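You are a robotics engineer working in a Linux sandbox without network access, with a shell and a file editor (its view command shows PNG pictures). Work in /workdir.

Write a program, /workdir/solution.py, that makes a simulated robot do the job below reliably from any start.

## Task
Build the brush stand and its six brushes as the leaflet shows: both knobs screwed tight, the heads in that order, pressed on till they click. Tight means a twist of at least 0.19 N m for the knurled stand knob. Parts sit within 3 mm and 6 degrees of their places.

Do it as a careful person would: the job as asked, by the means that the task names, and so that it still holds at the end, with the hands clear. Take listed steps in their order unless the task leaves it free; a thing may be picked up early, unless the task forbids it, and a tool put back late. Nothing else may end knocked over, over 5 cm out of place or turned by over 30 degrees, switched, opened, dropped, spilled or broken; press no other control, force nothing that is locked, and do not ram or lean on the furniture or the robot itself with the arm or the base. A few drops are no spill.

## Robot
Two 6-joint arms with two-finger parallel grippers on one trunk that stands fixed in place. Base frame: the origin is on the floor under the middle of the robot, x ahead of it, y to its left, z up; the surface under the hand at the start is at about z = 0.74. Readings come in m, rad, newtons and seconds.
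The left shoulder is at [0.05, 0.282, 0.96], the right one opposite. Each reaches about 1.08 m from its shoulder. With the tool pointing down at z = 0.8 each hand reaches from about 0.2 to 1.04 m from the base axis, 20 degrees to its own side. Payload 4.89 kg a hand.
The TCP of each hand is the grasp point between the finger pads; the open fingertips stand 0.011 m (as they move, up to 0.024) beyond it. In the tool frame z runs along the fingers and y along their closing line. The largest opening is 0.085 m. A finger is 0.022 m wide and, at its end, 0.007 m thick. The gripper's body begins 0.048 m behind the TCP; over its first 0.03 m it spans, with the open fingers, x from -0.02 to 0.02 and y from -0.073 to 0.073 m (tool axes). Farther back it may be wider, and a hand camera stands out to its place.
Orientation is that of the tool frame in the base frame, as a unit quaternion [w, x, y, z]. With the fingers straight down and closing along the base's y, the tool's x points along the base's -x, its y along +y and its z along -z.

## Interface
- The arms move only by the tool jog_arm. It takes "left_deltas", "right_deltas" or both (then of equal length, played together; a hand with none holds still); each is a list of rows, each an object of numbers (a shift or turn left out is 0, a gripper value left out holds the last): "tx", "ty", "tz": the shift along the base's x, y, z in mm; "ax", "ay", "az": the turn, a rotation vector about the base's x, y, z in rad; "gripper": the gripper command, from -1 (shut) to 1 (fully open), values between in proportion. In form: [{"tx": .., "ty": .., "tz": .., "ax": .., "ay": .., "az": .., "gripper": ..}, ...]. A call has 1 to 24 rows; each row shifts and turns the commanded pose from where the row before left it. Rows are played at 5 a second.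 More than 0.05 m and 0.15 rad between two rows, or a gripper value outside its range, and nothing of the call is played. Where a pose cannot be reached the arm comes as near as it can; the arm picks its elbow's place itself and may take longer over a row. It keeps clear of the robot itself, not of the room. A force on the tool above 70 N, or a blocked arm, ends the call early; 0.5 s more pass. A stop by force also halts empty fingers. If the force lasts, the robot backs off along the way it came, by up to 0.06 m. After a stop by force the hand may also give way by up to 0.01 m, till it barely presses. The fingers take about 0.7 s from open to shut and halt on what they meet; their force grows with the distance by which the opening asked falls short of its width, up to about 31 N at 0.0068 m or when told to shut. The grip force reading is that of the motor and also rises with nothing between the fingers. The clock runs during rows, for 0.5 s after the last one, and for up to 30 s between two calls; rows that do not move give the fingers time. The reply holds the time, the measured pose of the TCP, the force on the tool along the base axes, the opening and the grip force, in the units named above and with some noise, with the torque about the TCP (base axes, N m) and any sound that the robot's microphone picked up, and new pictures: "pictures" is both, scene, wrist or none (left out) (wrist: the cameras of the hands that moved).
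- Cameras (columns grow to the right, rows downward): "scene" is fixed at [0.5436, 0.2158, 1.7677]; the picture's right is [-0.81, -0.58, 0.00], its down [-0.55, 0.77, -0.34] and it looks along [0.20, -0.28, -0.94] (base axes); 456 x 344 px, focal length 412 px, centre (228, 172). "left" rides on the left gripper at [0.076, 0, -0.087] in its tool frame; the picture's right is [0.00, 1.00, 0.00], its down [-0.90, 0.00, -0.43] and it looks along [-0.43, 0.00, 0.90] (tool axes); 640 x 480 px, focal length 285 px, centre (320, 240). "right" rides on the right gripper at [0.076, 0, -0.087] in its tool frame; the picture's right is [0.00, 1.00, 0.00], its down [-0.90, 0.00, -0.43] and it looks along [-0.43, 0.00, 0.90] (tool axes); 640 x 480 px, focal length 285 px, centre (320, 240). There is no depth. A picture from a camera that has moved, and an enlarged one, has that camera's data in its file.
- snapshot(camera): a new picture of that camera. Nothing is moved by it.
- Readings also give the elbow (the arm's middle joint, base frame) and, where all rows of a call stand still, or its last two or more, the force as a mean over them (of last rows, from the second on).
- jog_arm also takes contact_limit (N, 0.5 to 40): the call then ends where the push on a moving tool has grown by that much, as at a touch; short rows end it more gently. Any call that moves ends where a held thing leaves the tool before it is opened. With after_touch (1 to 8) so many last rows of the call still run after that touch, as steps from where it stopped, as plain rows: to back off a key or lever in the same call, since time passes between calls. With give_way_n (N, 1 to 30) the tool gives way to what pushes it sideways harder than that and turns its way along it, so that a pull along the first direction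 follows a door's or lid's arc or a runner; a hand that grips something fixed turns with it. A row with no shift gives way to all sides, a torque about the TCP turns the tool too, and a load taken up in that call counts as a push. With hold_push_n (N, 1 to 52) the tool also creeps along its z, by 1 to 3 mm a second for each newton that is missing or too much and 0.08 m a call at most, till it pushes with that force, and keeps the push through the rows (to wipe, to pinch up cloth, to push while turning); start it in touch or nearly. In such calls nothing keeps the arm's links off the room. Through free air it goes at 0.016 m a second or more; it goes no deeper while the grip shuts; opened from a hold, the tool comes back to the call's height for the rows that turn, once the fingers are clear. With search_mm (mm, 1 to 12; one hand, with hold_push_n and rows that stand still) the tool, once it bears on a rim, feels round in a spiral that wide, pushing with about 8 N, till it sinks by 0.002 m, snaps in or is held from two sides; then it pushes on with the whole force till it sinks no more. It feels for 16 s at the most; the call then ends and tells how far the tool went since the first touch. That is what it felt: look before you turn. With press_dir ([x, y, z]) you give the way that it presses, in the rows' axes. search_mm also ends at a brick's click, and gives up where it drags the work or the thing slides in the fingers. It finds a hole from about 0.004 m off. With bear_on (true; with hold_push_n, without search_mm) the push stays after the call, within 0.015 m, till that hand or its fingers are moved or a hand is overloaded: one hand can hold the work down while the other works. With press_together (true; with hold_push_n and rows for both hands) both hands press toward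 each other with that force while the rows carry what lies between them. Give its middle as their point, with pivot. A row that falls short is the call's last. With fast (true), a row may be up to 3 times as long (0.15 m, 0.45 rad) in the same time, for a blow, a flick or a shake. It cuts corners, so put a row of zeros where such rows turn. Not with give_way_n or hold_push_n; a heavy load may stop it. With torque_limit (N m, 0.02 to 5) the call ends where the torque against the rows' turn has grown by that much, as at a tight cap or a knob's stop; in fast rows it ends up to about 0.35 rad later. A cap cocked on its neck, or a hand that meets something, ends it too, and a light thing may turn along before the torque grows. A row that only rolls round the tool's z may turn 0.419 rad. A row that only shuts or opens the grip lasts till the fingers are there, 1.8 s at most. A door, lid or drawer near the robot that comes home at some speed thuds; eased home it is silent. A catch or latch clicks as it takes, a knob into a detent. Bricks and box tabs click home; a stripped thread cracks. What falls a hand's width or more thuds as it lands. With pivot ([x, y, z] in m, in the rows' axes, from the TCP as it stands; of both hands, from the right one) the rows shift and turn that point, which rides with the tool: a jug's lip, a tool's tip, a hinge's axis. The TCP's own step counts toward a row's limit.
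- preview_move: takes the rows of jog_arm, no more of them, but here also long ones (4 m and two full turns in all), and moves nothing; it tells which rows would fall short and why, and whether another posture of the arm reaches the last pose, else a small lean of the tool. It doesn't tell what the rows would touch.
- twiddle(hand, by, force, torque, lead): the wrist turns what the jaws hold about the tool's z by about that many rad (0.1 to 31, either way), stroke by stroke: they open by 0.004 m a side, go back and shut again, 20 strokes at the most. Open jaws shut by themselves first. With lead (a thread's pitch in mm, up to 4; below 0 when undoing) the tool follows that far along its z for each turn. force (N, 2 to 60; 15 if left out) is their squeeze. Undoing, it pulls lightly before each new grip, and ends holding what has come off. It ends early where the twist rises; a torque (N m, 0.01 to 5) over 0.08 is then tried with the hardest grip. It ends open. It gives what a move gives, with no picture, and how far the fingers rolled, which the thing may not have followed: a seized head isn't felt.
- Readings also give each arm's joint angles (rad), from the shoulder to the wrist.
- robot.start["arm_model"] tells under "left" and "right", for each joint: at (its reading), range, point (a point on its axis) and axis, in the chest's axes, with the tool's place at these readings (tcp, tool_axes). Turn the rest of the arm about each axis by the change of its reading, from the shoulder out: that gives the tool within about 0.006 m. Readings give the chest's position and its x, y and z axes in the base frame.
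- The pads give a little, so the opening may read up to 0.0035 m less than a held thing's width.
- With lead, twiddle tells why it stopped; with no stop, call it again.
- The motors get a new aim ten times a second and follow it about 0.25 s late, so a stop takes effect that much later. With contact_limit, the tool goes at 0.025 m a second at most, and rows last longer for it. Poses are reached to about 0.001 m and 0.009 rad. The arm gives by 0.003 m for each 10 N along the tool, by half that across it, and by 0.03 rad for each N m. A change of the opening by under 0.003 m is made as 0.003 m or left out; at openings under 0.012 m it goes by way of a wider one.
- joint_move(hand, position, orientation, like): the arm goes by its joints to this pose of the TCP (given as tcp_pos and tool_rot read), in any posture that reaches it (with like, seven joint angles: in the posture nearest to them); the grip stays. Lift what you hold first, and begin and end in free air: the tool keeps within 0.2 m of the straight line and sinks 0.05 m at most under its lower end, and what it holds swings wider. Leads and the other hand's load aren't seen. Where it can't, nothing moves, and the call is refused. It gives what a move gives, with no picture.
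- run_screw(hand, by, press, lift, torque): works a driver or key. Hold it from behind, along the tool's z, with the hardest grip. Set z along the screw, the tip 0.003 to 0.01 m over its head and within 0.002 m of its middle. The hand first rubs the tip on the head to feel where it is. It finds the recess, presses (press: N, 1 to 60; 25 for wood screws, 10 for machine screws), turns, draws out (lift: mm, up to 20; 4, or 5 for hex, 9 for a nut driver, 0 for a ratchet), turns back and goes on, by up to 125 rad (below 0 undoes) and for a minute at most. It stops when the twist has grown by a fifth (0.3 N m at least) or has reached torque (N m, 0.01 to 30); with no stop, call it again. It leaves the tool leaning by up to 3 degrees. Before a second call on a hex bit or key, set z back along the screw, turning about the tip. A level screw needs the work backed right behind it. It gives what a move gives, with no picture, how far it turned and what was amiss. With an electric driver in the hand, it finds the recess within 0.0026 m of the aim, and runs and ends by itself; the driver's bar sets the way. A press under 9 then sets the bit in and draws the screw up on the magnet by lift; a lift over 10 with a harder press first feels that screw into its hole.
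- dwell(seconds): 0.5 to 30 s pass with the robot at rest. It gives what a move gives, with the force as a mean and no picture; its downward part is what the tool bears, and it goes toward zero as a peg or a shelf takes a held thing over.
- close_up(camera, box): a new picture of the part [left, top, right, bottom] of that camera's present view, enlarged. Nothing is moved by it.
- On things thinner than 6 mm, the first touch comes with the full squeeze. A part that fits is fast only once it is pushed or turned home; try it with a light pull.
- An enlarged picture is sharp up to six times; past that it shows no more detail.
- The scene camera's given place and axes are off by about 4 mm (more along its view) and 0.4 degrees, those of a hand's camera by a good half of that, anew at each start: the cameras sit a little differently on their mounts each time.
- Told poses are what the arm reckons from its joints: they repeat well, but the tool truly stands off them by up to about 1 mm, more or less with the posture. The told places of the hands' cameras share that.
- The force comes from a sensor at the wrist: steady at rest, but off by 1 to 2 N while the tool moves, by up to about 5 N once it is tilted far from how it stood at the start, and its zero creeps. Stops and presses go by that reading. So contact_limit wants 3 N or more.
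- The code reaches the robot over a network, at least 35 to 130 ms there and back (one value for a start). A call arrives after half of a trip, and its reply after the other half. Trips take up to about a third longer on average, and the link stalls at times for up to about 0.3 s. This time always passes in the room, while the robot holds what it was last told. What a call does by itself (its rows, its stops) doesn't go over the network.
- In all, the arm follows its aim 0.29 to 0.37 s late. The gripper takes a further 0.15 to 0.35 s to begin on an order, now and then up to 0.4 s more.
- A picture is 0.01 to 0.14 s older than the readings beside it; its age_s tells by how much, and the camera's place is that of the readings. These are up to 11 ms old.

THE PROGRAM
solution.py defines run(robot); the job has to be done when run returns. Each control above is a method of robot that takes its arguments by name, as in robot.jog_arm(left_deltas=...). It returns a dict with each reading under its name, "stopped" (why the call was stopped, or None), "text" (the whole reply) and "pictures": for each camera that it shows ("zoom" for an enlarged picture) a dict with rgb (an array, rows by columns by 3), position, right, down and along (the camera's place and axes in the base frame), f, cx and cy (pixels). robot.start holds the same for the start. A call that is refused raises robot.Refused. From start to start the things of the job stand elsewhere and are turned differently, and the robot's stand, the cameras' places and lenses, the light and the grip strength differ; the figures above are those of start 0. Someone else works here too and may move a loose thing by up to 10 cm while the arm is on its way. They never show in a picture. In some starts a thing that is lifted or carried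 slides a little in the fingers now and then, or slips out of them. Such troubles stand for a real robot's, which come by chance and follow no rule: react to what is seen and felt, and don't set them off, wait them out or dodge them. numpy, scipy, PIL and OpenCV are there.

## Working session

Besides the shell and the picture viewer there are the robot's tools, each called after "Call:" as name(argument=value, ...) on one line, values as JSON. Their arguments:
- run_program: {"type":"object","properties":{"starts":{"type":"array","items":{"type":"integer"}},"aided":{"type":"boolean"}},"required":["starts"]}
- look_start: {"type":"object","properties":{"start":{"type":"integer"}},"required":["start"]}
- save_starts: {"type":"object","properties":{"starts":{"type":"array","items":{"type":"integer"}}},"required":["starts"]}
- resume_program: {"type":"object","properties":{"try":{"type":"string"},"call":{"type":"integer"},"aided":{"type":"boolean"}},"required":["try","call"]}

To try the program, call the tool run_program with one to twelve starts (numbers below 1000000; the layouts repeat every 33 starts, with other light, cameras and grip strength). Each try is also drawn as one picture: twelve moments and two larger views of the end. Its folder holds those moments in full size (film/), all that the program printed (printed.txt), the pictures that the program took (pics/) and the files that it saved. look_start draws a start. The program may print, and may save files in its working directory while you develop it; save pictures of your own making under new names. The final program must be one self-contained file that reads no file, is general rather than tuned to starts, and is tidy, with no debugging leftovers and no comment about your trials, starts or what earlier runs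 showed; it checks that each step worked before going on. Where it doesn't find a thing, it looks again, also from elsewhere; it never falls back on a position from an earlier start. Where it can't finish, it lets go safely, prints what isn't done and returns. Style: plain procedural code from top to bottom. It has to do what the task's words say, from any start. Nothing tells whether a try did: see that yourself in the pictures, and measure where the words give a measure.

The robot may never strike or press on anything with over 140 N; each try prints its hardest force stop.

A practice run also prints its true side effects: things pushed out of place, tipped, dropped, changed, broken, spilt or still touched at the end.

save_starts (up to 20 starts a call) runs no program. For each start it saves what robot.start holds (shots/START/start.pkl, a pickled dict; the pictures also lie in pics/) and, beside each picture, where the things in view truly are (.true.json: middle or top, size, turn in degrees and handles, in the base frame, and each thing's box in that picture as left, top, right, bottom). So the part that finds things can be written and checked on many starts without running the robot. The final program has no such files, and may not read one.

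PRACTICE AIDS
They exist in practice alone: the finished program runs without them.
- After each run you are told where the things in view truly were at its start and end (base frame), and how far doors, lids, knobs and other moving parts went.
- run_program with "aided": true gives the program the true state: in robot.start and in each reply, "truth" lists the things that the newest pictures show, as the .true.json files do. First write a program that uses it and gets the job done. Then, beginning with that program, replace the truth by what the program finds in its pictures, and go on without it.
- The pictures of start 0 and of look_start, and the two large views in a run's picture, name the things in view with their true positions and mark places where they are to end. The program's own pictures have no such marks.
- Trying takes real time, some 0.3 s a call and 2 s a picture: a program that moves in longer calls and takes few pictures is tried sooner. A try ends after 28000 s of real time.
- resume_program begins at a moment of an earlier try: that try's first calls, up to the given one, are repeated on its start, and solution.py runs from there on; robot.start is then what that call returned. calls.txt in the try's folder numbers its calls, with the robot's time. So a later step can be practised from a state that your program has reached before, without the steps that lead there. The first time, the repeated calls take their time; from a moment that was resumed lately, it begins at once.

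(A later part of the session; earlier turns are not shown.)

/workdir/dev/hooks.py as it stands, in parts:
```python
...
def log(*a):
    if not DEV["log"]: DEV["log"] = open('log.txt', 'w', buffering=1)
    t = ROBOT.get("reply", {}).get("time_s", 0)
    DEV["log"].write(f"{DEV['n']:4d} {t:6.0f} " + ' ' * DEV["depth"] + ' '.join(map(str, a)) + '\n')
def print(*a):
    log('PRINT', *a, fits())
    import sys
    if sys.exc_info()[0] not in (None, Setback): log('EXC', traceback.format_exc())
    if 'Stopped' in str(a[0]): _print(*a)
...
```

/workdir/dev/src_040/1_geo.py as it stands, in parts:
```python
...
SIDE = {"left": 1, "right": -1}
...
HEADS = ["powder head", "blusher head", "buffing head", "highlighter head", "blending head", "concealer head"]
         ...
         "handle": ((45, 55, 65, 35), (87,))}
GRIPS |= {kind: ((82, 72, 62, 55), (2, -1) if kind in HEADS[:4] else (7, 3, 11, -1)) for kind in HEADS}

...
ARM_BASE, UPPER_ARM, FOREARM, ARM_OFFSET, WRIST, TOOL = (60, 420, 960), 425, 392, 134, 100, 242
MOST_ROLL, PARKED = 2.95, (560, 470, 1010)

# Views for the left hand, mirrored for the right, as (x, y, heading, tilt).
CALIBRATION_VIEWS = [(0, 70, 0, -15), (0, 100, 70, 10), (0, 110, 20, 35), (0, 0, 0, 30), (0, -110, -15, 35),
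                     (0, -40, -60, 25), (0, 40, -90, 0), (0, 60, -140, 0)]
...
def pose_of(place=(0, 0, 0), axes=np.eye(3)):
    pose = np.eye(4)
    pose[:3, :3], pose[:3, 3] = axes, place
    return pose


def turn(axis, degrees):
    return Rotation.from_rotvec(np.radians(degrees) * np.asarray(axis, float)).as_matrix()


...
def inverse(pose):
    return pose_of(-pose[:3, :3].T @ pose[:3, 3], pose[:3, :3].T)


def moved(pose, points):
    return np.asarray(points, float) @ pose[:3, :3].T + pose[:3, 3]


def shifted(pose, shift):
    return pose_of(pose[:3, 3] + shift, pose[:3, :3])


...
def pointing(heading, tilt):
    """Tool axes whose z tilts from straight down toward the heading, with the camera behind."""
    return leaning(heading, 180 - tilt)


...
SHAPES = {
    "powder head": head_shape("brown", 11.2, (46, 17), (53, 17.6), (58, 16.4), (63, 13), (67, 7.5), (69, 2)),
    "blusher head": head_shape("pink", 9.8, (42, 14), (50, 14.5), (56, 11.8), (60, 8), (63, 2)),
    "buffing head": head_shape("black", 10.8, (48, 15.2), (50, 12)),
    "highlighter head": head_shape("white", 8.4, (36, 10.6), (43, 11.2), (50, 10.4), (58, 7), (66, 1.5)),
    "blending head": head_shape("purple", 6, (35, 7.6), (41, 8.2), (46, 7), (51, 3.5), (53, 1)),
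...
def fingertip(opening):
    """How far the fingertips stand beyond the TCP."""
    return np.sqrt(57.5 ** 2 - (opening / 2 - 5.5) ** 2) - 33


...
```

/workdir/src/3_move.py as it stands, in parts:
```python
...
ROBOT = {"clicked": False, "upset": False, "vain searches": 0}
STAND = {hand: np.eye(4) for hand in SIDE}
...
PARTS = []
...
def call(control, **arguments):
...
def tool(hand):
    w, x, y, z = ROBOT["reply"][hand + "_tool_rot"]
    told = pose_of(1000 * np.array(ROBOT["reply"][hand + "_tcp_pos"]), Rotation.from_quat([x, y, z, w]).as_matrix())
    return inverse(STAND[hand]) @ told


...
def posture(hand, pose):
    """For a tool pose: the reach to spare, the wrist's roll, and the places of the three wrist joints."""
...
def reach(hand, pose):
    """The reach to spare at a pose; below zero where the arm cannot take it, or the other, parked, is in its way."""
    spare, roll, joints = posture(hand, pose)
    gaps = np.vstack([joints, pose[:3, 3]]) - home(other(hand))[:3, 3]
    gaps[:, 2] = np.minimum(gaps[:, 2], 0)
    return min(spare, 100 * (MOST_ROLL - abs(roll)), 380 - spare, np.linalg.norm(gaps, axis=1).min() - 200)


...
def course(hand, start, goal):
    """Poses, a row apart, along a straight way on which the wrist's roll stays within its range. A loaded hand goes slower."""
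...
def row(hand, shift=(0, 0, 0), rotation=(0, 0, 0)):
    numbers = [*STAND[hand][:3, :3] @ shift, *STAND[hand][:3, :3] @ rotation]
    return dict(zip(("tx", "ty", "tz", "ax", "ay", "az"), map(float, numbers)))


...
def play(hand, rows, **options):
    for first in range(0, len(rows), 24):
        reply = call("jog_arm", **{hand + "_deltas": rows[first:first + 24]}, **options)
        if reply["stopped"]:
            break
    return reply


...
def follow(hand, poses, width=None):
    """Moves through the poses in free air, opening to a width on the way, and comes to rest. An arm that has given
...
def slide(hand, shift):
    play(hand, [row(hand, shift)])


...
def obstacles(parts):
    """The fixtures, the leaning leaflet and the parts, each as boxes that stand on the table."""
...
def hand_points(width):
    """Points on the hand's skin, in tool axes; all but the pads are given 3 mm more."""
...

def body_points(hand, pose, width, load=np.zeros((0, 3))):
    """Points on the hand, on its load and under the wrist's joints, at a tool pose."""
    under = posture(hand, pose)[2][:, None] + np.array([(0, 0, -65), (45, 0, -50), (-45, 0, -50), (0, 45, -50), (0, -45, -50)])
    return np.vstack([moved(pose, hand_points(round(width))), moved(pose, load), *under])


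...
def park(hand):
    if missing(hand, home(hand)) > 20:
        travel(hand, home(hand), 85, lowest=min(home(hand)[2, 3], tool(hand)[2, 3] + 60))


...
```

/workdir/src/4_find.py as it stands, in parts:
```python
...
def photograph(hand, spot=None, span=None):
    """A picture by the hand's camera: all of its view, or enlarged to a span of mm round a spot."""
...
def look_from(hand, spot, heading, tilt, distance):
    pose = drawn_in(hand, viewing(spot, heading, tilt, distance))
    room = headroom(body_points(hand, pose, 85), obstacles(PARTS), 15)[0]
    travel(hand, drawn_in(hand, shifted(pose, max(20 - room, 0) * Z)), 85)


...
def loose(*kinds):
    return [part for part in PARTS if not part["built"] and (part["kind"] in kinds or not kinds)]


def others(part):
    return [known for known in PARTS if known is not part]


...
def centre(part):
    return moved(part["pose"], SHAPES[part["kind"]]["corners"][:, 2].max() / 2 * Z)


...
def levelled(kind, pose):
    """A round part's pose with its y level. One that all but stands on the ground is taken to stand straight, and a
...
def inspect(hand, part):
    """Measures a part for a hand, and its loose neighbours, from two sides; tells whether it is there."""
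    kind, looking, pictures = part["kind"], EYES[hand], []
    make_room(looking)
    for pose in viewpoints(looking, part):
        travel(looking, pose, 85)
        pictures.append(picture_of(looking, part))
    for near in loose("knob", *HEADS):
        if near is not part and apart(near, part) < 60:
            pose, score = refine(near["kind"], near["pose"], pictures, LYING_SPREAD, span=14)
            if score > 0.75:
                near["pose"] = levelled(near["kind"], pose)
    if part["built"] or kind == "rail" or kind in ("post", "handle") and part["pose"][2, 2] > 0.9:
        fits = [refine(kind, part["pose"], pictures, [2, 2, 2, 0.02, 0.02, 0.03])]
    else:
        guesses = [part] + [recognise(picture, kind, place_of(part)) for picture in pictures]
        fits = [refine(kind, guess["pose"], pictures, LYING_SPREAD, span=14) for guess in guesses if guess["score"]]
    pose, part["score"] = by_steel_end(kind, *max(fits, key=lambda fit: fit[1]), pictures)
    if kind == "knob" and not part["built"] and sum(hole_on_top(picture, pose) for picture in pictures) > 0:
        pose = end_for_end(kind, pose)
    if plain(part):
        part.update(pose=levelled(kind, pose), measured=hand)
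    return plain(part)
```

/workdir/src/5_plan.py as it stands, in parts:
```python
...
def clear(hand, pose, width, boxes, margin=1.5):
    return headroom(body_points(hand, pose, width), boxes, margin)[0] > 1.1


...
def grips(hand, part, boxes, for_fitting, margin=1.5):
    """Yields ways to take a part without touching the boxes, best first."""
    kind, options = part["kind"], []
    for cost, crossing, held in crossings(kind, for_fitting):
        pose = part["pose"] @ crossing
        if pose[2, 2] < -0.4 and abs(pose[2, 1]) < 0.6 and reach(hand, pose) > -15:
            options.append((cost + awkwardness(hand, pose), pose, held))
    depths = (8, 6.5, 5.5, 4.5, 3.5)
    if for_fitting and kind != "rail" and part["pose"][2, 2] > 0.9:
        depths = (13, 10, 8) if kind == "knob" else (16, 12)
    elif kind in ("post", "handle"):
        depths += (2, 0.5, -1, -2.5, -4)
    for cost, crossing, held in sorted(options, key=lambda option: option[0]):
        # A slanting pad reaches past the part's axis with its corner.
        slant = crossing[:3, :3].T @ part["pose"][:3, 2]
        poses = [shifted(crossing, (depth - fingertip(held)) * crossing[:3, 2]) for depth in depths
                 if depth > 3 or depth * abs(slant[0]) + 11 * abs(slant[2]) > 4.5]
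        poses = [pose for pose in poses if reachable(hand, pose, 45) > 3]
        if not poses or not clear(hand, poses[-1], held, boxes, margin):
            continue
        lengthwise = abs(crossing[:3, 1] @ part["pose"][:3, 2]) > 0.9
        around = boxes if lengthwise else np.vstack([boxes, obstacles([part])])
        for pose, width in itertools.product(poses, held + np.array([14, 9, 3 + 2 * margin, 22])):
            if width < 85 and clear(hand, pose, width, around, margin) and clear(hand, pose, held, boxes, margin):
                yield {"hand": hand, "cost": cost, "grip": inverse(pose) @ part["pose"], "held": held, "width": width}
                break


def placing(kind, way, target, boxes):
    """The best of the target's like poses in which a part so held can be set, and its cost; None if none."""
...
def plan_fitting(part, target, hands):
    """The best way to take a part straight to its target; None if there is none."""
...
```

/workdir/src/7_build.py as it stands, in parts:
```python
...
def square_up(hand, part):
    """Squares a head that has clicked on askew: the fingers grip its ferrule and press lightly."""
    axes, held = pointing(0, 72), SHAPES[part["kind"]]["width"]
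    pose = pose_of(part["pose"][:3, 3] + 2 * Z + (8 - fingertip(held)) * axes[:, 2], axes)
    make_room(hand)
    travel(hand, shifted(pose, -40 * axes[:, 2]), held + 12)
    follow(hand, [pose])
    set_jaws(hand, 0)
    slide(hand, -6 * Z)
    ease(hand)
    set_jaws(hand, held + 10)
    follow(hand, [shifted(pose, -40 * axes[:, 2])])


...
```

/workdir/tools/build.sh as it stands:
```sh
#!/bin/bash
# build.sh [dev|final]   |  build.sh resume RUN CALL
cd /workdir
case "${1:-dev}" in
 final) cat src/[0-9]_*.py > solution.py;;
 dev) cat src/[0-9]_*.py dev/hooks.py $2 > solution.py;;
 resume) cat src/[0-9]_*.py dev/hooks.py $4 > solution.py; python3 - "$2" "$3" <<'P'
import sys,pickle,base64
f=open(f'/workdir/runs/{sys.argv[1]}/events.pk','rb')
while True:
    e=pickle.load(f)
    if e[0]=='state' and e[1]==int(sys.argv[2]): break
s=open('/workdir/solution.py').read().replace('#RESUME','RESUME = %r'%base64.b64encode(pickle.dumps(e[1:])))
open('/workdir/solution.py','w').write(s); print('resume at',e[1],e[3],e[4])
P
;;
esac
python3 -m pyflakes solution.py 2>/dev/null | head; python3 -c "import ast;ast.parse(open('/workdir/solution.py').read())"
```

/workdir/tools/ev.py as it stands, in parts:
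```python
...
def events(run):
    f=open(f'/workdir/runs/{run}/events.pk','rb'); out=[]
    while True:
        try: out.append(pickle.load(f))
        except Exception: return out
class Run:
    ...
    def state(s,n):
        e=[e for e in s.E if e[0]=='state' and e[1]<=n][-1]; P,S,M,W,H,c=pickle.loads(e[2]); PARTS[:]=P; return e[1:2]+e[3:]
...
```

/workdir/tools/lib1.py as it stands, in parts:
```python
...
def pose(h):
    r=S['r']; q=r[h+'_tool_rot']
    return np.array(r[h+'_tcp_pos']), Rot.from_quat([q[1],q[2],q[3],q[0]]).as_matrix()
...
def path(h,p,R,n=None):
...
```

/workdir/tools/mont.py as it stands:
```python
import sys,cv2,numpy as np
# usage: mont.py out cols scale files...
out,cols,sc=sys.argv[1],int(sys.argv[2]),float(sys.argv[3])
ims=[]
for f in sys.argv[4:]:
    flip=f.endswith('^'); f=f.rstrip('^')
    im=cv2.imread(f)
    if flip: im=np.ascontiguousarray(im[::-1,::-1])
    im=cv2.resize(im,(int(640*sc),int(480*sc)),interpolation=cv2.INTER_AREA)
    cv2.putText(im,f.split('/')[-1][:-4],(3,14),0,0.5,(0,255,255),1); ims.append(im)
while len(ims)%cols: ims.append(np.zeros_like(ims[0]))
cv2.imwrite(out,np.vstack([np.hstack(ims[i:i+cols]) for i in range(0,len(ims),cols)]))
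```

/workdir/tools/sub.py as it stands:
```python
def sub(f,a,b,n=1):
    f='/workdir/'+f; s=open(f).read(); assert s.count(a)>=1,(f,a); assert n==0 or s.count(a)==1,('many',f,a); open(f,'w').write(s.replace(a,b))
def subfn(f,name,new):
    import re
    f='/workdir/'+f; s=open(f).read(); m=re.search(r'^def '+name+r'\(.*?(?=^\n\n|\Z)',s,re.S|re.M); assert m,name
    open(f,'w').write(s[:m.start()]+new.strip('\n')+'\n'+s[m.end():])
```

```bash
cd /workdir; sed -i "s/elif s.startswith('side '): out.append(.*/elif s.startswith('side '):\n            v=[float(x) for x in re.findall(r'-?\\\\d+\\\\.?\\\\d*',s[s.index('] [')+3:])]\n            if max(map(abs,v))>2.5: out.append('{side '+' '.join(map(str,v))+'}')/" tools/sum.py; python3 tools/sum.py 042 | sed -E 's/ (p-?155|rail0|knob-?155|h-?[0-9]+|powd110|blus66|buff22|high-22|blen-66|conc-110)@[0-9]+\.( |$)/ /g; s/ (p-?155|rail0|knob-?155|h-?[0-9]+|powd110|blus66|buff22|high-22|blen-66|conc-110)@[0-9]+\.( |$)/ /g' | cut -c1-420
```

```text
042_start341 found8  p155@101{slid-10.2}{side 7.0 -0.2 -2.0 -17.5}. knob-155@193{slid-1.8}. knob155@239[down knob]/254. h22@402
   #412 left h was stopped: stopped in row 3 (left h): held thing left t/412
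   #432 hle was not where it had been 0.05[-3.4 -3.9 -2.2]8.8 0.23[-7.2  0./432. blus66@564[down blus]/580. blen-66@695[down blen]/715{side -0.8 -0.2 0.1 3.0}. END 1652s
042_start342 found8  p155@99{side 1.5 -0.2 1.4 -10.5}. knob-155@193<short@210>
   #210 right h was stopped: stopped in row 6 (right h): held thing left/210
   #221 knob was not where it had been /221. knob155@267[down knob]/283. h-22@393{side 0.3 0.2 0.2 -2.8}. powd110@514. high-22@637[down high]/654. conc-110@727[down conc]/744{slid5.2}<short@760>
   #760 left h was stopped: stopped in row 14 (left h): held thing left /760
   #779 concealer head was not where it had been /779[down conc]/795. END 1745s
042_start346 found8  p155@96.. rail0@168{slid-1.4}. knob-155@204{slid-2.1}. knob155@251[down knob]/266{slid-1.8}. h22@408. blus66@538[down blus]/553. high-22@627....... blen-66@702[down blen]/717. END 1657s
042_start347 found8  p155@119{side 1.5 0.0 -0.1 -5.7}. p-155@149.. knob155@270
   #276 knob seems to have moved 0.38[-1.7  0.5  0. ]0.0/278
   #284 knob seems to have moved 0.40[-1.1  0.5  0. ]0.0/286[down knob]/301
   #312 knob was not where it had been /312. h22@448. blus66@575. buff22@612.. blen-66@701[down blen]/718. END 1659s
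042_start348 found8  knob-155@185
   #198 right h does not hold knob 0.98[-1.  -0.2  0. ]0.0/200
   #208 knob was not where it had been /208. knob155@255
   #261 knob seems to have moved 0.20[-0.6  0.5  0. ]0.0/263
   #269 knob seems to have moved 0.20[-0.6  0.2  0. ]0.0/271[down knob]/286{slid-2.5}. h22@425. powd110@516[down powd]/532. blus66@568<short@581>
   #581 left h was stopped: stopped in row 22 (left h): held thing left /581
   #604 blusher head was not where it had been /604. conc-110@756[down conc]/772. END 1644s
042_start352 found8 [down blen] knob-155@213. h-22@364. powd110@485. buff22@568
   #579 right h was stopped: stopped in row 3 (right h): held thing left/579
   #596 buffing head was not where it had been /596/612[down buff]/632. high-22@688[down high]/710. conc-110@786[down conc]/802.. END 1892s
042_start353 found8  p155@92{side 0.9 -0.2 -0.5 -5.6}. knob155@226. h-66@301{side -1.1 -0.5 9.0 -0.2}
   #318 hle cannot be brought to its place as it is held {slid-9.8}{side -2.6 -0.3 0.1 0.8}.[down h]/334. h110@454. high-22@601. END 1566s
042_start355 found8  p155@121{side 0.6 -0.3 -0.1 -5.8}. 
   #206 rail does not seem to sit well in fingers [down rail]/211. knob-155@244
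   #259 left h was stopped: stopped in row 3 (left h): held thing left t/259[down knob]/280. knob155@326[down knob]/343. h-66@425{side -2.8 -0.4 -0.4 1.8}. h110@547. buff22@670[down buff]/691....... high-22@771[down high]/788. conc-110@861[down conc]/877. END 1916s
042_start357 found8  p155@96{slid-20.4}{side 8.7 -0.1 -5.0 -16.1}. rail0@154
   #177 rail does not seem to sit well in fingers [down rail]/183. knob-155@219
   #234 right h was stopped: stopped in row 3 (right h): held thing left/234. knob155@280{slid-1.9}. h22@418. h66@448<short@460>
   #460 left h was stopped: stopped in row 9 (left h): held thing left t/460
   #476 hle was not where it had been 0.72[-8.8 -1.1  4.4]2.7 0.28[-2.4  0./476[push h@480]/486{side 2.7 0.2 -2.8 -1.3}. powd110@547.<notfast@612>
   #625 powder head does not sit as it should /625
   #629 max() iterable argument is empty 
   !  File "solution.py", line 1477, in persist
   !    if step(*arguments):
   !       ~~~~^^^^^^^^^^^^
   !  File "solution.py", line 1730, in g
   !    try: r = f(*a, **k)
   !             ~^^^^^^^^^
   !  File "solution.py", line 1604, in fit
   !    way = prepare(part, lambda hs: plan_fitting(part, target, hs))
   !  File "solution.py", line 1193, in prepare
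   !    measure(h, part)
   !    ~~~~~~~^^^^^^^^^^^^
   !  File "solution.py", line 1181, in measure
   !    if part.get("measured") != h and not inspect(h, part):
   !                                            ~~~~~~~^^^^^^^^^^^^
   !  File "solution.py", line 1730, in g
   !    try: r = f(*a, **k)
   !             ~^^^^^^^^^
   !  File "solution.py", line 978, in inspect
   !    pose, part["score"] = by_steel_end(kind, *max(fits, key=lambda fit: fit[1]), pictures)
   !                                              ~~~^^^^^^^^^^^^^^^^^^^^^^^^^^^^^^
   !ValueError: max() iterable argument is empty/629
   !  File "solution.py", line 1477, in persist
   !    if step(*arguments):
   !       ~~~~^^^^^^^^^^^^
   !  File "solution.py", line 1730, in g
   !    try: r = f(*a, **k)
   !             ~^^^^^^^^^
   !  File "solution.py", line 1604, in fit
   !    way = prepare(part, lambda hs: plan_fitting(part, target, hs))
   !  File "solution.py", line 1193, in prepare
   !    measure(h, part)
   !    ~~~~~~~^^^^^^^^^^^^
   !  File "solution.py", line 1181, in measure
   !    if part.get("measured") != h and not inspect(h, part):
   !                                            ~~~~~~~^^^^^^^^^^^^
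   !  File "solution.py", line 1730, in g
   !    try: r = f(*a, **k)
   !             ~^^^^^^^^^
   !  File "solution.py", line 978, in inspect
   !    pose, part["score"] = by_steel_end(kind, *max(fits, key=lambda fit: fit[1]), pictures)
   !                                              ~~~^^^^^^^^^^^^^^^^^^^^^^^^^^^^^^
   !ValueError: max() iterable argument is empty/633
   !  File "solution.py", line 1477, in persist
   !    if step(*arguments):
   !       ~~~~^^^^^^^^^^^^
   !  File "solution.py", line 1730, in g
   !    try: r = f(*a, **k)
   !             ~^^^^^^^^^
   !  File "solution.py", line 1604, in fit
   !    way = prepare(part, lambda hs: plan_fitting(part, target, hs))
   !  File "solution.py", line 1193, in prepare
   !    measure(h, part)
   !    ~~~~~~~^^^^^^^^^^^^
   !  File "solution.py", line 1181, in measure
   !    if part.get("measured") != h and not inspect(h, part):
   !                                            ~~~~~~~^^^^^^^^^^^^
   !  File "solution.py", line 1730, in g
   !    try: r = f(*a, **k)
   !             ~^^^^^^^^^
   !  File "solution.py", line 978, in inspect
   !    pose, part["score"] = by_steel_end(kind, *max(fits, key=lambda fit: fit[1]), pictures)
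   !                                              ~~~^^^^^^^^^^^^^^^^^^^^^^^^^^^^^^
   !ValueError: max() iterable argument is empty/637
   !  File "solution.py", line 1477, in persist
   !    if step(*arguments):
   !       ~~~~^^^^^^^^^^^^
   !  File "solution.py", line 1730, in g
   !    try: r = f(*a, **k)
   !             ~^^^^^^^^^
   !  File "solution.py", line 1604, in fit
   !    way = prepare(part, lambda hs: plan_fitting(part, target, hs))
   !  File "solution.py", line 1193, in prepare
   !    measure(h, part)
   !    ~~~~~~~^^^^^^^^^^^^
   !  File "solution.py", line 1181, in measure
   !    if part.get("measured") != h and not inspect(h, part):
   !                                            ~~~~~~~^^^^^^^^^^^^
   !  File "solution.py", line 1730, in g
   !    try: r = f(*a, **k)
   !             ~^^^^^^^^^
   !  File "solution.py", line 978, in inspect
   !    pose, part["score"] = by_steel_end(kind, *max(fits, key=lambda fit: fit[1]), pictures)
   !                                              ~~~^^^^^^^^^^^^^^^^^^^^^^^^^^^^^^
   !ValueError: max() iterable argument is empty/641
   !  File "solution.py", line 1477, in persist
   !    if step(*arguments):
   !       ~~~~^^^^^^^^^^^^
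   !  File "solution.py", line 1730, in g
   !    try: r = f(*a, **k)
   !             ~^^^^^^^^^
   !  File "solution.py", line 1604, in fit
   !    way = prepare(part, lambda hs: plan_fitting(part, target, hs))
   !  File "solution.py", line 1193, in prepare
   !    measure(h, part)
   !    ~~~~~~~^^^^^^^^^^^^
   !  File "solution.py", line 1181, in measure
   !    if part.get("measured") != h and not inspect(h, part):
   !                                            ~~~~~~~^^^^^^^^^^^^
   !  File "solution.py", line 1730, in g
   !    try: r = f(*a, **k)
   !             ~^^^^^^^^^
   !  File "solution.py", line 978, in inspect
   !    pose, part["score"] = by_steel_end(kind, *max(fits, key=lambda fit: fit[1]), pictures)
   !                                              ~~~^^^^^^^^^^^^^^^^^^^^^^^^^^^^^^
   !ValueError: max() iterable argument is empty/645
   !  File "solution.py", line 1477, in persist
   !    if step(*arguments):
   !       ~~~~^^^^^^^^^^^^
   !  File "solution.py", line 1730, in g
   !    try: r = f(*a, **k)
   !             ~^^^^^^^^^
   !  File "solution.py", line 1604, in fit
   !    way = prepare(part, lambda hs: plan_fitting(part, target, hs))
   !  File "solution.py", line 1193, in prepare
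   !    measure(h, part)
   !    ~~~~~~~^^^^^^^^^^^^
   !  File "solution.py", line 1181, in measure
   !    if part.get("measured") != h and not inspect(h, part):
   !                                            ~~~~~~~^^^^^^^^^^^^
   !  File "solution.py", line 1730, in g
   !    try: r = f(*a, **k)
   !             ~^^^^^^^^^
   !  File "solution.py", line 978, in inspect
   !    pose, part["score"] = by_steel_end(kind, *max(fits, key=lambda fit: fit[1]), pictures)
   !                                              ~~~^^^^^^^^^^^^^^^^^^^^^^^^^^^^^^
   !ValueError: max() iterable argument is empty/649
   !  File "solution.py", line 1477, in persist
   !    if step(*arguments):
   !       ~~~~^^^^^^^^^^^^
   !  File "solution.py", line 1730, in g
   !    try: r = f(*a, **k)
   !             ~^^^^^^^^^
   !  File "solution.py", line 1604, in fit
   !    way = prepare(part, lambda hs: plan_fitting(part, target, hs))
   !  File "solution.py", line 1193, in prepare
   !    measure(h, part)
   !    ~~~~~~~^^^^^^^^^^^^
   !  File "solution.py", line 1181, in measure
   !    if part.get("measured") != h and not inspect(h, part):
   !                                            ~~~~~~~^^^^^^^^^^^^
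   !  File "solution.py", line 1730, in g
   !    try: r = f(*a, **k)
   !             ~^^^^^^^^^
   !  File "solution.py", line 978, in inspect
   !    pose, part["score"] = by_steel_end(kind, *max(fits, key=lambda fit: fit[1]), pictures)
   !                                              ~~~^^^^^^^^^^^^^^^^^^^^^^^^^^^^^^
   !ValueError: max() iterable argument is empty/653
   !  File "solution.py", line 1477, in persist
   !    if step(*arguments):
   !       ~~~~^^^^^^^^^^^^
   !  File "solution.py", line 1730, in g
   !    try: r = f(*a, **k)
   !             ~^^^^^^^^^
   !  File "solution.py", line 1604, in fit
   !    way = prepare(part, lambda hs: plan_fitting(part, target, hs))
   !  File "solution.py", line 1193, in prepare
   !    measure(h, part)
   !    ~~~~~~~^^^^^^^^^^^^
   !  File "solution.py", line 1181, in measure
   !    if part.get("measured") != h and not inspect(h, part):
   !                                            ~~~~~~~^^^^^^^^^^^^
   !  File "solution.py", line 1730, in g
   !    try: r = f(*a, **k)
   !             ~^^^^^^^^^
   !  File "solution.py", line 978, in inspect
   !    pose, part["score"] = by_steel_end(kind, *max(fits, key=lambda fit: fit[1]), pictures)
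   !                                              ~~~^^^^^^^^^^^^^^^^^^^^^^^^^^^^^^
   !ValueError: max() iterable argument is empty/657
   !  File "solution.py", line 1477, in persist
   !    if step(*arguments):
   !       ~~~~^^^^^^^^^^^^
   !  File "solution.py", line 1730, in g
   !    try: r = f(*a, **k)
   !             ~^^^^^^^^^
   !  File "solution.py", line 1604, in fit
   !    way = prepare(part, lambda hs: plan_fitting(part, target, hs))
   !  File "solution.py", line 1193, in prepare
   !    measure(h, part)
   !    ~~~~~~~^^^^^^^^^^^^
   !  File "solution.py", line 1181, in measure
   !    if part.get("measured") != h and not inspect(h, part):
   !                                            ~~~~~~~^^^^^^^^^^^^
   !  File "solution.py", line 1730, in g
   !    try: r = f(*a, **k)
   !             ~^^^^^^^^^
   !  File "solution.py", line 978, in inspect
   !    pose, part["score"] = by_steel_end(kind, *max(fits, key=lambda fit: fit[1]), pictures)
   !                                              ~~~^^^^^^^^^^^^^^^^^^^^^^^^^^^^^^
   !ValueError: max() iterable argument is empty
   #662 Stopped. Not done: powder head, blusher head, buffing head, highlighte END 1398s
042_start358 found8  p155@103{side 0.5 -0.2 1.2 -6.0}. rail0@160{slid-1.6}. knob155@237
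   #243 knob seems to have moved 0.20[-0.5  0.   0. ]0.0/245
   #251 knob seems to have moved 0.18[-0.1  0.3  0. ]0.0/253
   #264 knob does not seem to sit well in fingers [down knob]/269..{slid-2.}. h-110@330{slid-1.8}. h66@460. powd110@525[down powd]/542. blen-66@696. END 1589s
042_start359 found8  p155@114....... p-155@181.. rail0@222.{slid0.4}. knob155@308{slid-4.6}[down knob]/324{slid-1.8}. h-110@371.. h-66@409{side 0.6 0.0 3.6 -0.5}. h-22@438{slid-3.8}{side -4.3 0.1 3.9 2.0}. powd110@561{side 0.7 0.6 3.1 2.6}.. buff22@646{side -0.0 -0.4 -2.1 2.8}....... blen-66@767.. END 1672s
042_start360 found8  p155@107{side 0.5 0.0 -0.0 -5.6}. knob155@239. h22@380. blus66@523. conc-110@686[down conc]/703. END 1510s
```

```bash
cd /workdir && sed -n '/fit powder/,$p' runs/042_start357/log.txt | grep -v " grip " | cut -c1-170 | head -42
```

```text
 547   1220 fit powder head y110 ======
 552   1230  inspect -> right powder head True 0.91 [ -42.9 -211.3  -12.3] h-123 l78.4 
 552   1230  plan_fitting -> ['right'] right cost1.1 tcp[-18.    0.    7.9] tilt72 held15.8 w30 
 556   1238   inspect -> right handle True 0.95 [ -0.2 109.5 -10.5] h55 l0.4 
 556   1238  sighted -> [  0.3 110.2  85. ] h0 l0.0 
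 561   1250  grasp -> 0.85[-0.3 -0.3  0. ]0.0 open16.7 tool[ -45.2 -214.3    7.5] z[  6.1   8.8 -99.4] y[ 84.1 -54.1   0.4] 
 570   1270  side powder head ['0.79', '0.79'] [ 1.2 -0.3  0.1] swing0.6
 575   1277  press -> [  0.  110.   91.1] h-168 l0.5 F[-1.7  1.1  6.4] open16.7 
 587   1288    STOP jog_arm stopped in row 1 (right hand): the arm was blocked (forearm on something outside); the commanded pose is now the measured one | 
 591   1291   bear_down -> 97.7:9 96.9:11 95.0:12 94.0:14 93.4:14 93.4:10 93.4:11 93.3:7 93.3:6 93.5:4 93.5:4 95.6:-1 96.1:-1 96.3:-1 96.7:-2 96.8:-2 
 609   1310    STOP jog_arm stopped in row 1 (right hand): the arm was blocked (forearm on something outside); the commanded pose is now the measured one | 
 612   1312   bear_down -> 95.5:3 95.2:6 94.6:7 93.7:10 93.0:12 92.5:13 92.5:11 92.5:9 92.5:8 92.5:6 92.7:5 92.7:4 94.8:-1 95.1:-1 95.4:-1 95.7:-1 
 612   1312  click_on -> False [ -1.3 113.3  89.1] h-157 l2.3 open16.0 
 620   1325  inspect -> right powder head False 0.01 [ -1.3 113.3  85. ] h-157 l2.3 
 625   1336  inspect -> left powder head False 0.00 [ -1.3 113.3  85. ] h-157 l2.3 
 625   1336 PRINT Setback: the powder head does not sit as it should 
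 625   1336 recover 
 625   1336 fit powder head y110 ======
 625   1336  plan_fitting -> ['left', 'right'] None 
 629   1342 PRINT Setback: max() iterable argument is empty 
 629   1342 EXC Traceback (most recent call last):
  File "solution.py", line 1477, in persist
    if step(*arguments):
       ~~~~^^^^^^^^^^^^
  File "solution.py", line 1730, in g
    try: r = f(*a, **k)
             ~^^^^^^^^^
  File "solution.py", line 1604, in fit
    way = prepare(part, lambda hands: plan_fitting(part, target, hands))
  File "solution.py", line 1193, in prepare
    measure(hand, part)
    ~~~~~~~^^^^^^^^^^^^
  File "solution.py", line 1181, in measure
    if part.get("measured") != hand and not inspect(hand, part):
                                            ~~~~~~~^^^^^^^^^^^^
  File "solution.py", line 1730, in g
    try: r = f(*a, **k)
             ~^^^^^^^^^
  File "solution.py", line 978, in inspect
    pose, part["score"] = by_steel_end(kind, *max(fits, key=lambda fit: fit[1]), pictures)
                                              ~~~^^^^^^^^^^^^^^^^^^^^^^^^^^^^^^
ValueError: max() iterable argument is empty
```

```bash
cd /workdir && sed -i "s/if l.strip(): out.append('\\\\n   !'+l\[:150\])/if 'Error' in l and l!=last: out.append(' !'+l[:100]); last=l/" tools/sum.py; grep -n "Error" tools/sum.py | cut -c1-120; python3 - <<'P'
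exec(open('/workdir/tools/ev.py').read().split("if __name__")[0])
r=Run('042_start357'); print(r.state(548))
for p in loose('knob',*HEADS): print(p['kind'],centre(p).round(),p['pose'][:3,2].round(2))
n=max(k for k in r.meta if k<575 and r.meta[k][2]['hand']=='right'); T=r.meta[n][3]; print(n,T.round(2))
T=shifted(T,(93-T[2,3])*Z); print(posture('right',T)[2].round(), STAND['right'][:3,3])
P
ls runs/042_start357/film; grep -E "^ *(58[5-9]|59[01])" runs/042_start357/calls.txt | cut -c1-200 | head -4
```

```text
9:            if 'Error' in l and l!=last: out.append(' !'+l[:100]); last=l
(547, 'powder head', np.float64(110.0))
concealer head [-175.   79.  -11.] [-0.51  0.86  0.02]
highlighter head [-173.  -60.  -10.] [-0.94 -0.33  0.08]
powder head [ -61. -242.   -7.] [-0.52 -0.83  0.18]
blusher head [-52. 353.  -8.] [0.81 0.58 0.11]
buffing head [-227. -159.  -27.] [0.98 0.14 0.16]
blending head [  95. -341.  -11.] [-0.99  0.15  0.01]
566 [[ -0.31  -0.17   0.94 -16.34]
 [ -0.05   0.99   0.16 106.74]
 [ -0.95   0.    -0.31 122.58]
 [  0.     0.     0.     1.  ]]
[[-243.   67.  168.]
 [-270.   45.   75.]
 [-186.  -59.   75.]] [816.65  99.17 778.62]
00_0s.png
01_37s.png
02_78s.png
03_118s.png
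04_170s.png
05_245s.png
06_305s.png
07_516s.png
08_844s.png
09_1043s.png
10_1220s.png
11_1398s.png
585 1285.7 s jog_arm
586 1286.6 s jog_arm
587 1287.5 s jog_arm
588 1288.4 s jog_arm
```

View /workdir/runs/042_start357/film.png

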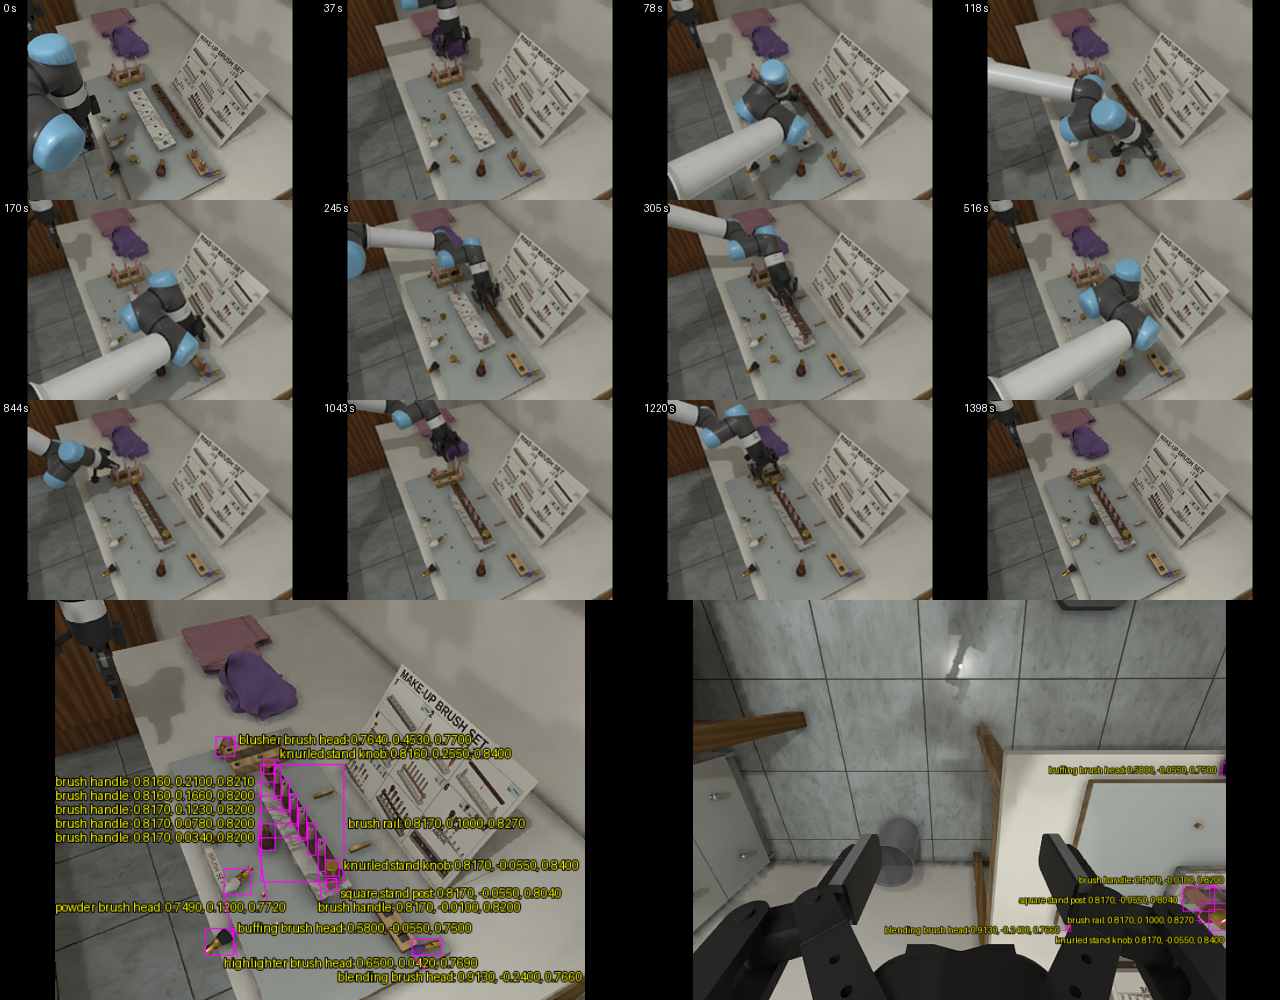

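```bash
cd /workdir && cat > dev/x_forearm.py <<'P'

def run(robot):
    ROBOT.update(controls=robot, reply=robot.start)
    for h in SIDE: STAND[h] = pose_of((816.65, 99.2, 778.6))
    park("left")
    T = pose_of((-16, 107, 125), pointing(10, 72))
    follow("right", course("right", tool("right"), shifted(T, 60 * Z)) + [T])
    for k in range(30):
        r = play("right", [row("right", -2 * Z)] + [row("right")])
        if k % 3 == 0 or r["stopped"]: log(tool("right")[:3, 3], posture("right", tool("right"))[2].round().tolist(), r["right_elbow"], r["stopped"])
        if r["stopped"]: break
    log([k for k in r if 'joint' in k], [r[k] for k in r if 'right' in k and 'joint' in k])
    log(robot.start["arm_model"]["right"])
    call("snapshot", camera="scene")
    slide("right", 2 * Z)
    p = pose_of((-330, 330, 60), pointing(-75, 65) @ turn(Z, 180))
    log(reach("left", p))
    p = pose_of((-260, 330, 130), pointing(-90, 40) @ turn(Z, 180))
    log(reach("left", p))
    look_from("left", (-190, -50, 20), -100, 35, 450)
    photograph("left"); photograph("left", (-190, -50, 30), 250)
    look_from("left", (-190, -50, 20), -125, 40, 450)
    photograph("left"); photograph("left", (-190, -50, 30), 250)
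P
tools/build.sh dev dev/x_forearm.py
```

```text
(no output)
```

Call:
run_program(starts=[357])

```text
start 357: the program ran to its end; ended at 44 s after 37 calls; force stops 0; side effects: none; picture: runs/043_start357/film.png
truly, at the start (base frame, m): brush rail middle [0.921, 0.1, 0.772], turned -90.0 degrees; square stand post middle [0.886, -0.152, 0.794], turned -90.0 degrees; square stand post middle [0.886, -0.208, 0.794], turned -90.0 degrees; brush handle middle [0.766, 0.41, 0.81], turned -90.0 degrees; brush handle middle [0.766, 0.35, 0.81], turned -90.0 degrees; brush handle middle [0.826, 0.41, 0.81], turned -90.0 degrees; brush handle middle [0.826, 0.35, 0.81], turned -90.0 degrees; brush handle middle [0.886, 0.41, 0.81], turned -90.0 degrees; brush handle middle [0.886, 0.35, 0.81], turned -90.0 degrees; knurled stand knob middle [0.714, 0.153, 0.767], turned -81.0 degrees; knurled stand knob middle [0.678, -0.057, 0.767], turned -10.0 degrees; powder brush head middle [0.755, -0.14, 0.772], turned -1.0 degrees; blusher brush head middle [0.764, 0.454, 0.77], turned 153.0 degrees; buffing brush head middle [0.594, -0.057, 0.76], turned 158.0 degrees; highlighter brush head middle [0.643, 0.04, 0.769], turned 92.0 degrees; blending brush head middle [0.913, -0.241, 0.766], turned 82.0 degrees
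truly, at the end (base frame, m): brush rail middle [0.921, 0.1, 0.772], turned -90.0 degrees; square stand post middle [0.886, -0.152, 0.794], turned -90.0 degrees; square stand post middle [0.886, -0.208, 0.794], turned -90.0 degrees; brush handle middle [0.766, 0.41, 0.81], turned -90.0 degrees; brush handle middle [0.826, 0.41, 0.81], turned -90.0 degrees; brush handle middle [0.826, 0.35, 0.81], turned -90.0 degrees; brush handle middle [0.886, 0.41, 0.81], turned -90.0 degrees; brush handle middle [0.886, 0.35, 0.81], turned -90.0 degrees; knurled stand knob middle [0.714, 0.153, 0.767], turned -81.0 degrees; knurled stand knob middle [0.678, -0.057, 0.767], turned -10.0 degrees; powder brush head middle [0.755, -0.14, 0.772], turned -1.0 degrees; blusher brush head middle [0.764, 0.454, 0.77], turned 153.0 degrees; buffing brush head middle [0.594, -0.057, 0.76], turned 158.0 degrees; highlighter brush head middle [0.643, 0.04, 0.769], turned 92.0 degrees; blending brush head middle [0.913, -0.241, 0.766], turned 82.0 degrees; marble stand base middle [0.816, 0.1, 0.768], turned -90.0 degrees
```

```bash
cd /workdir && cut -c1-700 runs/043_start357/log.txt; ls runs/043_start357/pics/*.png; python3 tools/mont.py v/m.png 3 0.7 $(ls runs/043_start357/pics/*.png | grep -v 000_)
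```

```text
   3      7 [-16.7 106.5 123.2] [[-244.0, 67.0, 198.0], [-271.0, 45.0, 104.0], [-186.0, -59.0, 104.0]] [0.3691, -0.161, 1.094] None
   6     11 [-16.7 106.4 117.1] [[-244.0, 67.0, 191.0], [-271.0, 45.0, 97.0], [-186.0, -59.0, 97.0]] [0.37, -0.161, 1.09] None
   9     14 [-16.7 106.5 111.2] [[-244.0, 67.0, 185.0], [-271.0, 45.0, 91.0], [-186.0, -59.0, 91.0]] [0.3709, -0.16, 1.0858] None
  12     17 [-16.6 106.3 105.1] [[-244.0, 67.0, 179.0], [-271.0, 45.0, 86.0], [-186.0, -59.0, 86.0]] [0.372, -0.1591, 1.082] None
  15     20 [-16.7 106.2  98.8] [[-244.0, 67.0, 173.0], [-271.0, 45.0, 79.0], [-186.0, -59.0, 79.0]] [0.3729, -0.1578, 1.0779] None
  18     23 [-16.5 106.2  92.9] [[-244.0, 67.0, 167.0], [-270.0, 45.0, 73.0], [-186.0, -59.0, 73.0]] [0.374, -0.158, 1.074] None
  21     27 [-16.4 106.   87. ] [[-243.0, 67.0, 161.0], [-270.0, 45.0, 68.0], [-186.0, -59.0, 68.0]] [0.3751, -0.157, 1.07] None
  24     30 [-17.2 107.8  86.2] [[-245.0, 68.0, 159.0], [-271.0, 46.0, 65.0], [-187.0, -58.0, 65.0]] [0.376, -0.1561, 1.0662] None
  27     33 [-17.9 108.5  87.6] [[-246.0, 68.0, 159.0], [-271.0, 47.0, 64.0], [-187.0, -57.0, 64.0]] [0.3761, -0.1548, 1.0649] None
  29     36 STOP jog_arm stopped in row 2 (right hand): the arm was blocked (forearm on something outside); the commanded pose is now the measured one | 
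  29     36 [-18.5 115.  101.4] [[-247.0, 74.0, 171.0], [-272.0, 53.0, 76.0], [-187.0, -50.0, 76.0]] [0.373, -0.154, 1.07] stopped in row 2 (right hand): the arm was blocked (forearm on something outside); the commanded pose is now the measured one
  29     36 ['left_joint angles', 'right_joint angles', "right joints allow a turn about the tool's z of"] [[0.688, 1.309, 0.0, 0.843, 3.393, 2.058, 0.168], [2.793, -3.142]]
  29     36 {'at': [0.39322, 0.27245, 0.0, 1.56207, 1.83574, 1.57027, 0.39375], 'range': [[-2.96706, 2.96706], [-1.65806, 1.95477], [0.0, 0.0], [0.03491, 2.86234], [-1.15192, 4.76475], [-2.96706, 2.96706], [-3.05433, 3.05433]], 'point': [[0.06, -0.42, 0.0], [0.0071, -0.2925, 0.0], [0.0071, -0.2925, 0.0], [0.1629, -0.3697, 0.4093], [0.5125, -0.2247, 0.3071], [0.4638, -0.1074, 0.3071], [0.5563, -0.069, 0.2073]], 'axis': [[0.0, 0.0, 1.0], [-0.3831, 0.9237, 0.0], [0.0, 0.0, 0.0], [-0.3831, 0.9237, 0.0], [0.3831, -0.9237, 0.0], [-0.9237, -0.3831, -0.0012], [0.0009, 0.001, -1.0]], 'slides': [False, False, False, False, False, False, False], 'tcp': [0.5564, -0.0689, 0.0652], 'tool_axes': [[-1.0, 0.
  31     37 -86.74353295622944
  31     37 13.618591014088167
runs/043_start357/pics/000_left.png
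runs/043_start357/pics/000_right.png
runs/043_start357/pics/000_scene.png
runs/043_start357/pics/036_scene.png
runs/043_start357/pics/040_left.png
runs/043_start357/pics/041_zoom.png
runs/043_start357/pics/043_left.png
runs/043_start357/pics/044_zoom.png
```

View /workdir/v/m.png

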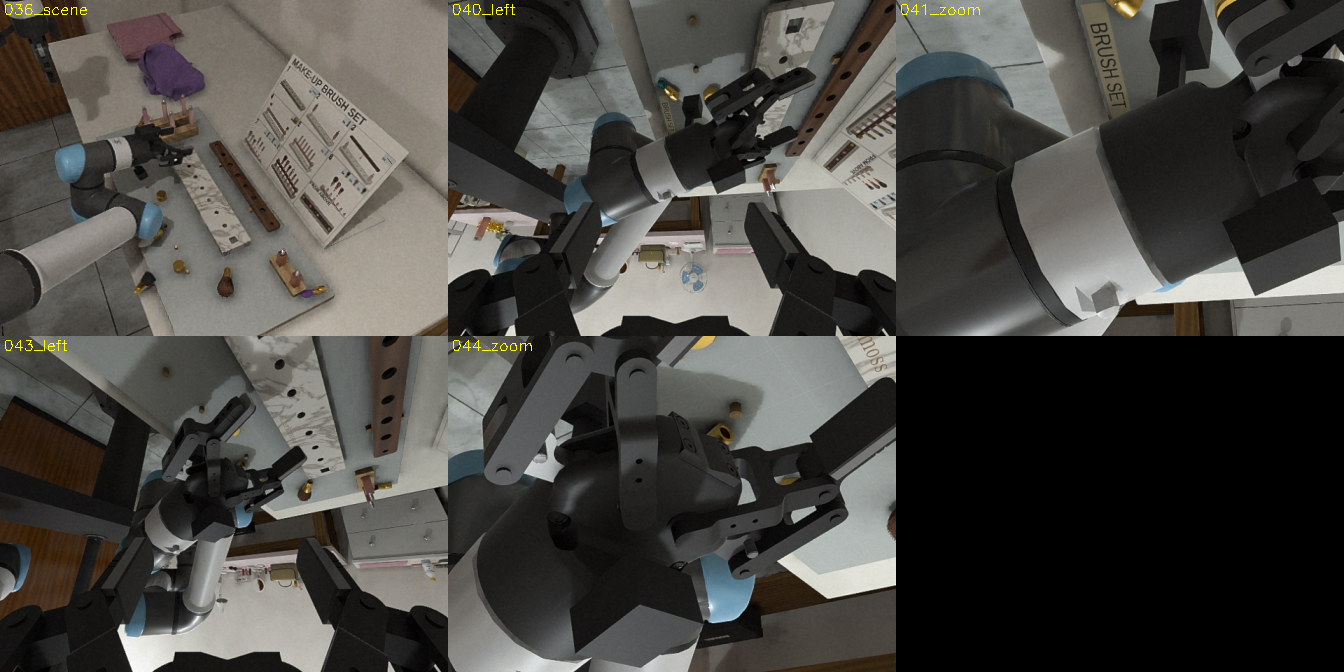

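```bash
cd /workdir; grep -h "plan_fitting -> \['[a-z]*'\] .*held15.8" runs/042_*/log.txt | sed 's/.*tilt/tilt/; s/ held.*//' | sort | uniq -c; python3 - <<'P'
import sys; sys.path.insert(0,'/workdir/tools')
from sub import *
sub('src/1_geo.py','((82, 72, 62, 55), (2, -1)','((66, 61, 70, 55), (2, -1)')
sub('src/1_geo.py','''MOST_ROLL, PARKED = 2.95, (560, 470, 1010)
''','''MOST_ROLL, PARKED = 2.95, (560, 470, 1010)
UNDER_JOINT = np.array([(x, y, 0.6 * max(np.hypot(x, y) - 45, 0) - 95)
                        for x, y in itertools.product(range(-80, 81, 16), repeat=2) if np.hypot(x, y) <= 80])
''')
subfn('src/3_move.py','body_points','''def body_points(hand, pose, width, load=np.zeros((0, 3))):
    """Points on the hand, on its load and under the wrist's joints, at a tool pose."""
    under = posture(hand, pose)[2][:, None] + UNDER_JOINT
    return np.vstack([moved(pose, hand_points(round(width))), moved(pose, load), *under])
''')
sub('src/5_plan.py','''        depths += (2, 0.5, -1, -2.5, -4)
''','''        depths += (2, 0.5, -1, -2.5, -4)
    elif kind in HEADS:
        depths += (2.5, 1.5)
''')
sub('src/7_build.py','axes, held = pointing(0, 72), SHAPES','axes, held = pointing(0, 61), SHAPES')
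sub('src/4_find.py','for guess in guesses if guess["score"]]','for guess in guesses if "pose" in guess]')
P
cat > /tmp/a.py <<'P'
exec(open('/workdir/tools/ev.py').read().split("if __name__")[0])
import time,collections
C=collections.Counter()
for run in sorted(os.path.basename(d) for d in glob.glob('/workdir/runs/042_start*')):
    E=events(run); S=[e for e in E if e[0]=='state']; line=[]
    for k in HEADS:
        s=[e for e in S if e[3]==k]
        if not s: continue
        P,St,M,W,H,c=pickle.loads(s[-1][2]); PARTS[:]=P; STAND.update(St)
        if not loose(k): continue
        part=loose(k)[0]; part['pose']=levelled(k,part['pose'])
        w=plan_fitting(part,pose_of((0,s[-1][4],85)),SIDE)
        if w:
            g=inverse(w['grip']); tip=moved(g,fingertip(15.8)*Z); t=np.degrees(np.arccos(-g[2,2])); d=np.hypot(*tip[:2])/np.sin(np.radians(t))
            T=placing(k,w,pose_of((0,s[-1][4],85)),obstacles(others(part)))[0]@g
            line.append(f"{w['hand'][0]}{t:.0f}/{d:.1f}/h{np.degrees(np.arctan2(T[1,2],T[0,2])):.0f}")
        else: line.append(f"NONE{np.degrees(np.arccos(part['pose'][2,2])):.0f}")
    print(run[-3:],line,flush=True)
P
python3 /tmp/a.py
```

```text
     68 tilt72
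341 ['r66/3.5/h-0', 'l66/4.5/h20', 'r66/3.5/h0', 'l66/3.5/h-0', 'r66/3.5/h0', 'l66/3.5/h-0']
342 ['r66/3.5/h0', 'l66/3.5/h20', 'r66/3.5/h0', 'l66/3.5/h0', 'r66/3.5/h-0', 'l66/3.5/h-0']
346 ['l66/4.5/h-0', 'l66/5.5/h20', 'l66/3.5/h0', 'r66/3.5/h-0', 'r66/3.5/h-0', 'r66/1.5/h0']
347 ['r66/3.5/h-0', 'l66/3.5/h20', 'r66/3.5/h-0', 'l66/3.5/h-0', 'r66/3.5/h0', 'r66/3.5/h-0']
348 ['r66/8.0/h0', 'r66/3.5/h20', 'r66/3.5/h-0', 'l66/3.5/h-0', 'l66/2.5/h-0', 'l66/3.5/h-0']
352 ['r66/4.5/h0', 'l66/3.5/h20', 'r66/8.0/h-0', 'l66/3.5/h0', 'l66/3.5/h-0', 'r66/3.5/h0']
353 ['l66/3.5/h-0', 'l66/3.5/h20', 'r66/3.5/h-0', 'r66/2.5/h0', 'r66/2.5/h0', 'r66/3.5/h-0']
355 ['r66/3.5/h-0', 'l66/3.5/h20', 'r66/6.5/h-0', 'r66/3.5/h-0', 'r66/2.5/h-0', 'l66/3.5/h0']
357 ['NONE2']
358 ['r66/8.0/h-0', 'l66/3.5/h20', 'r66/3.5/h0', 'l66/2.5/h0', 'l66/3.5/h0', 'r66/3.5/h0']
359 ['l66/4.5/h-0', 'l66/3.5/h10', 'r66/3.5/h-0', 'l66/3.5/h0', 'r66/3.5/h0', 'l70/2.5/h0']
360 ['l66/3.5/h-0', 'l66/4.5/h0', 'r66/3.5/h0', 'r66/2.5/h-0', 'r66/3.5/h0', 'l66/3.5/h-0']
```

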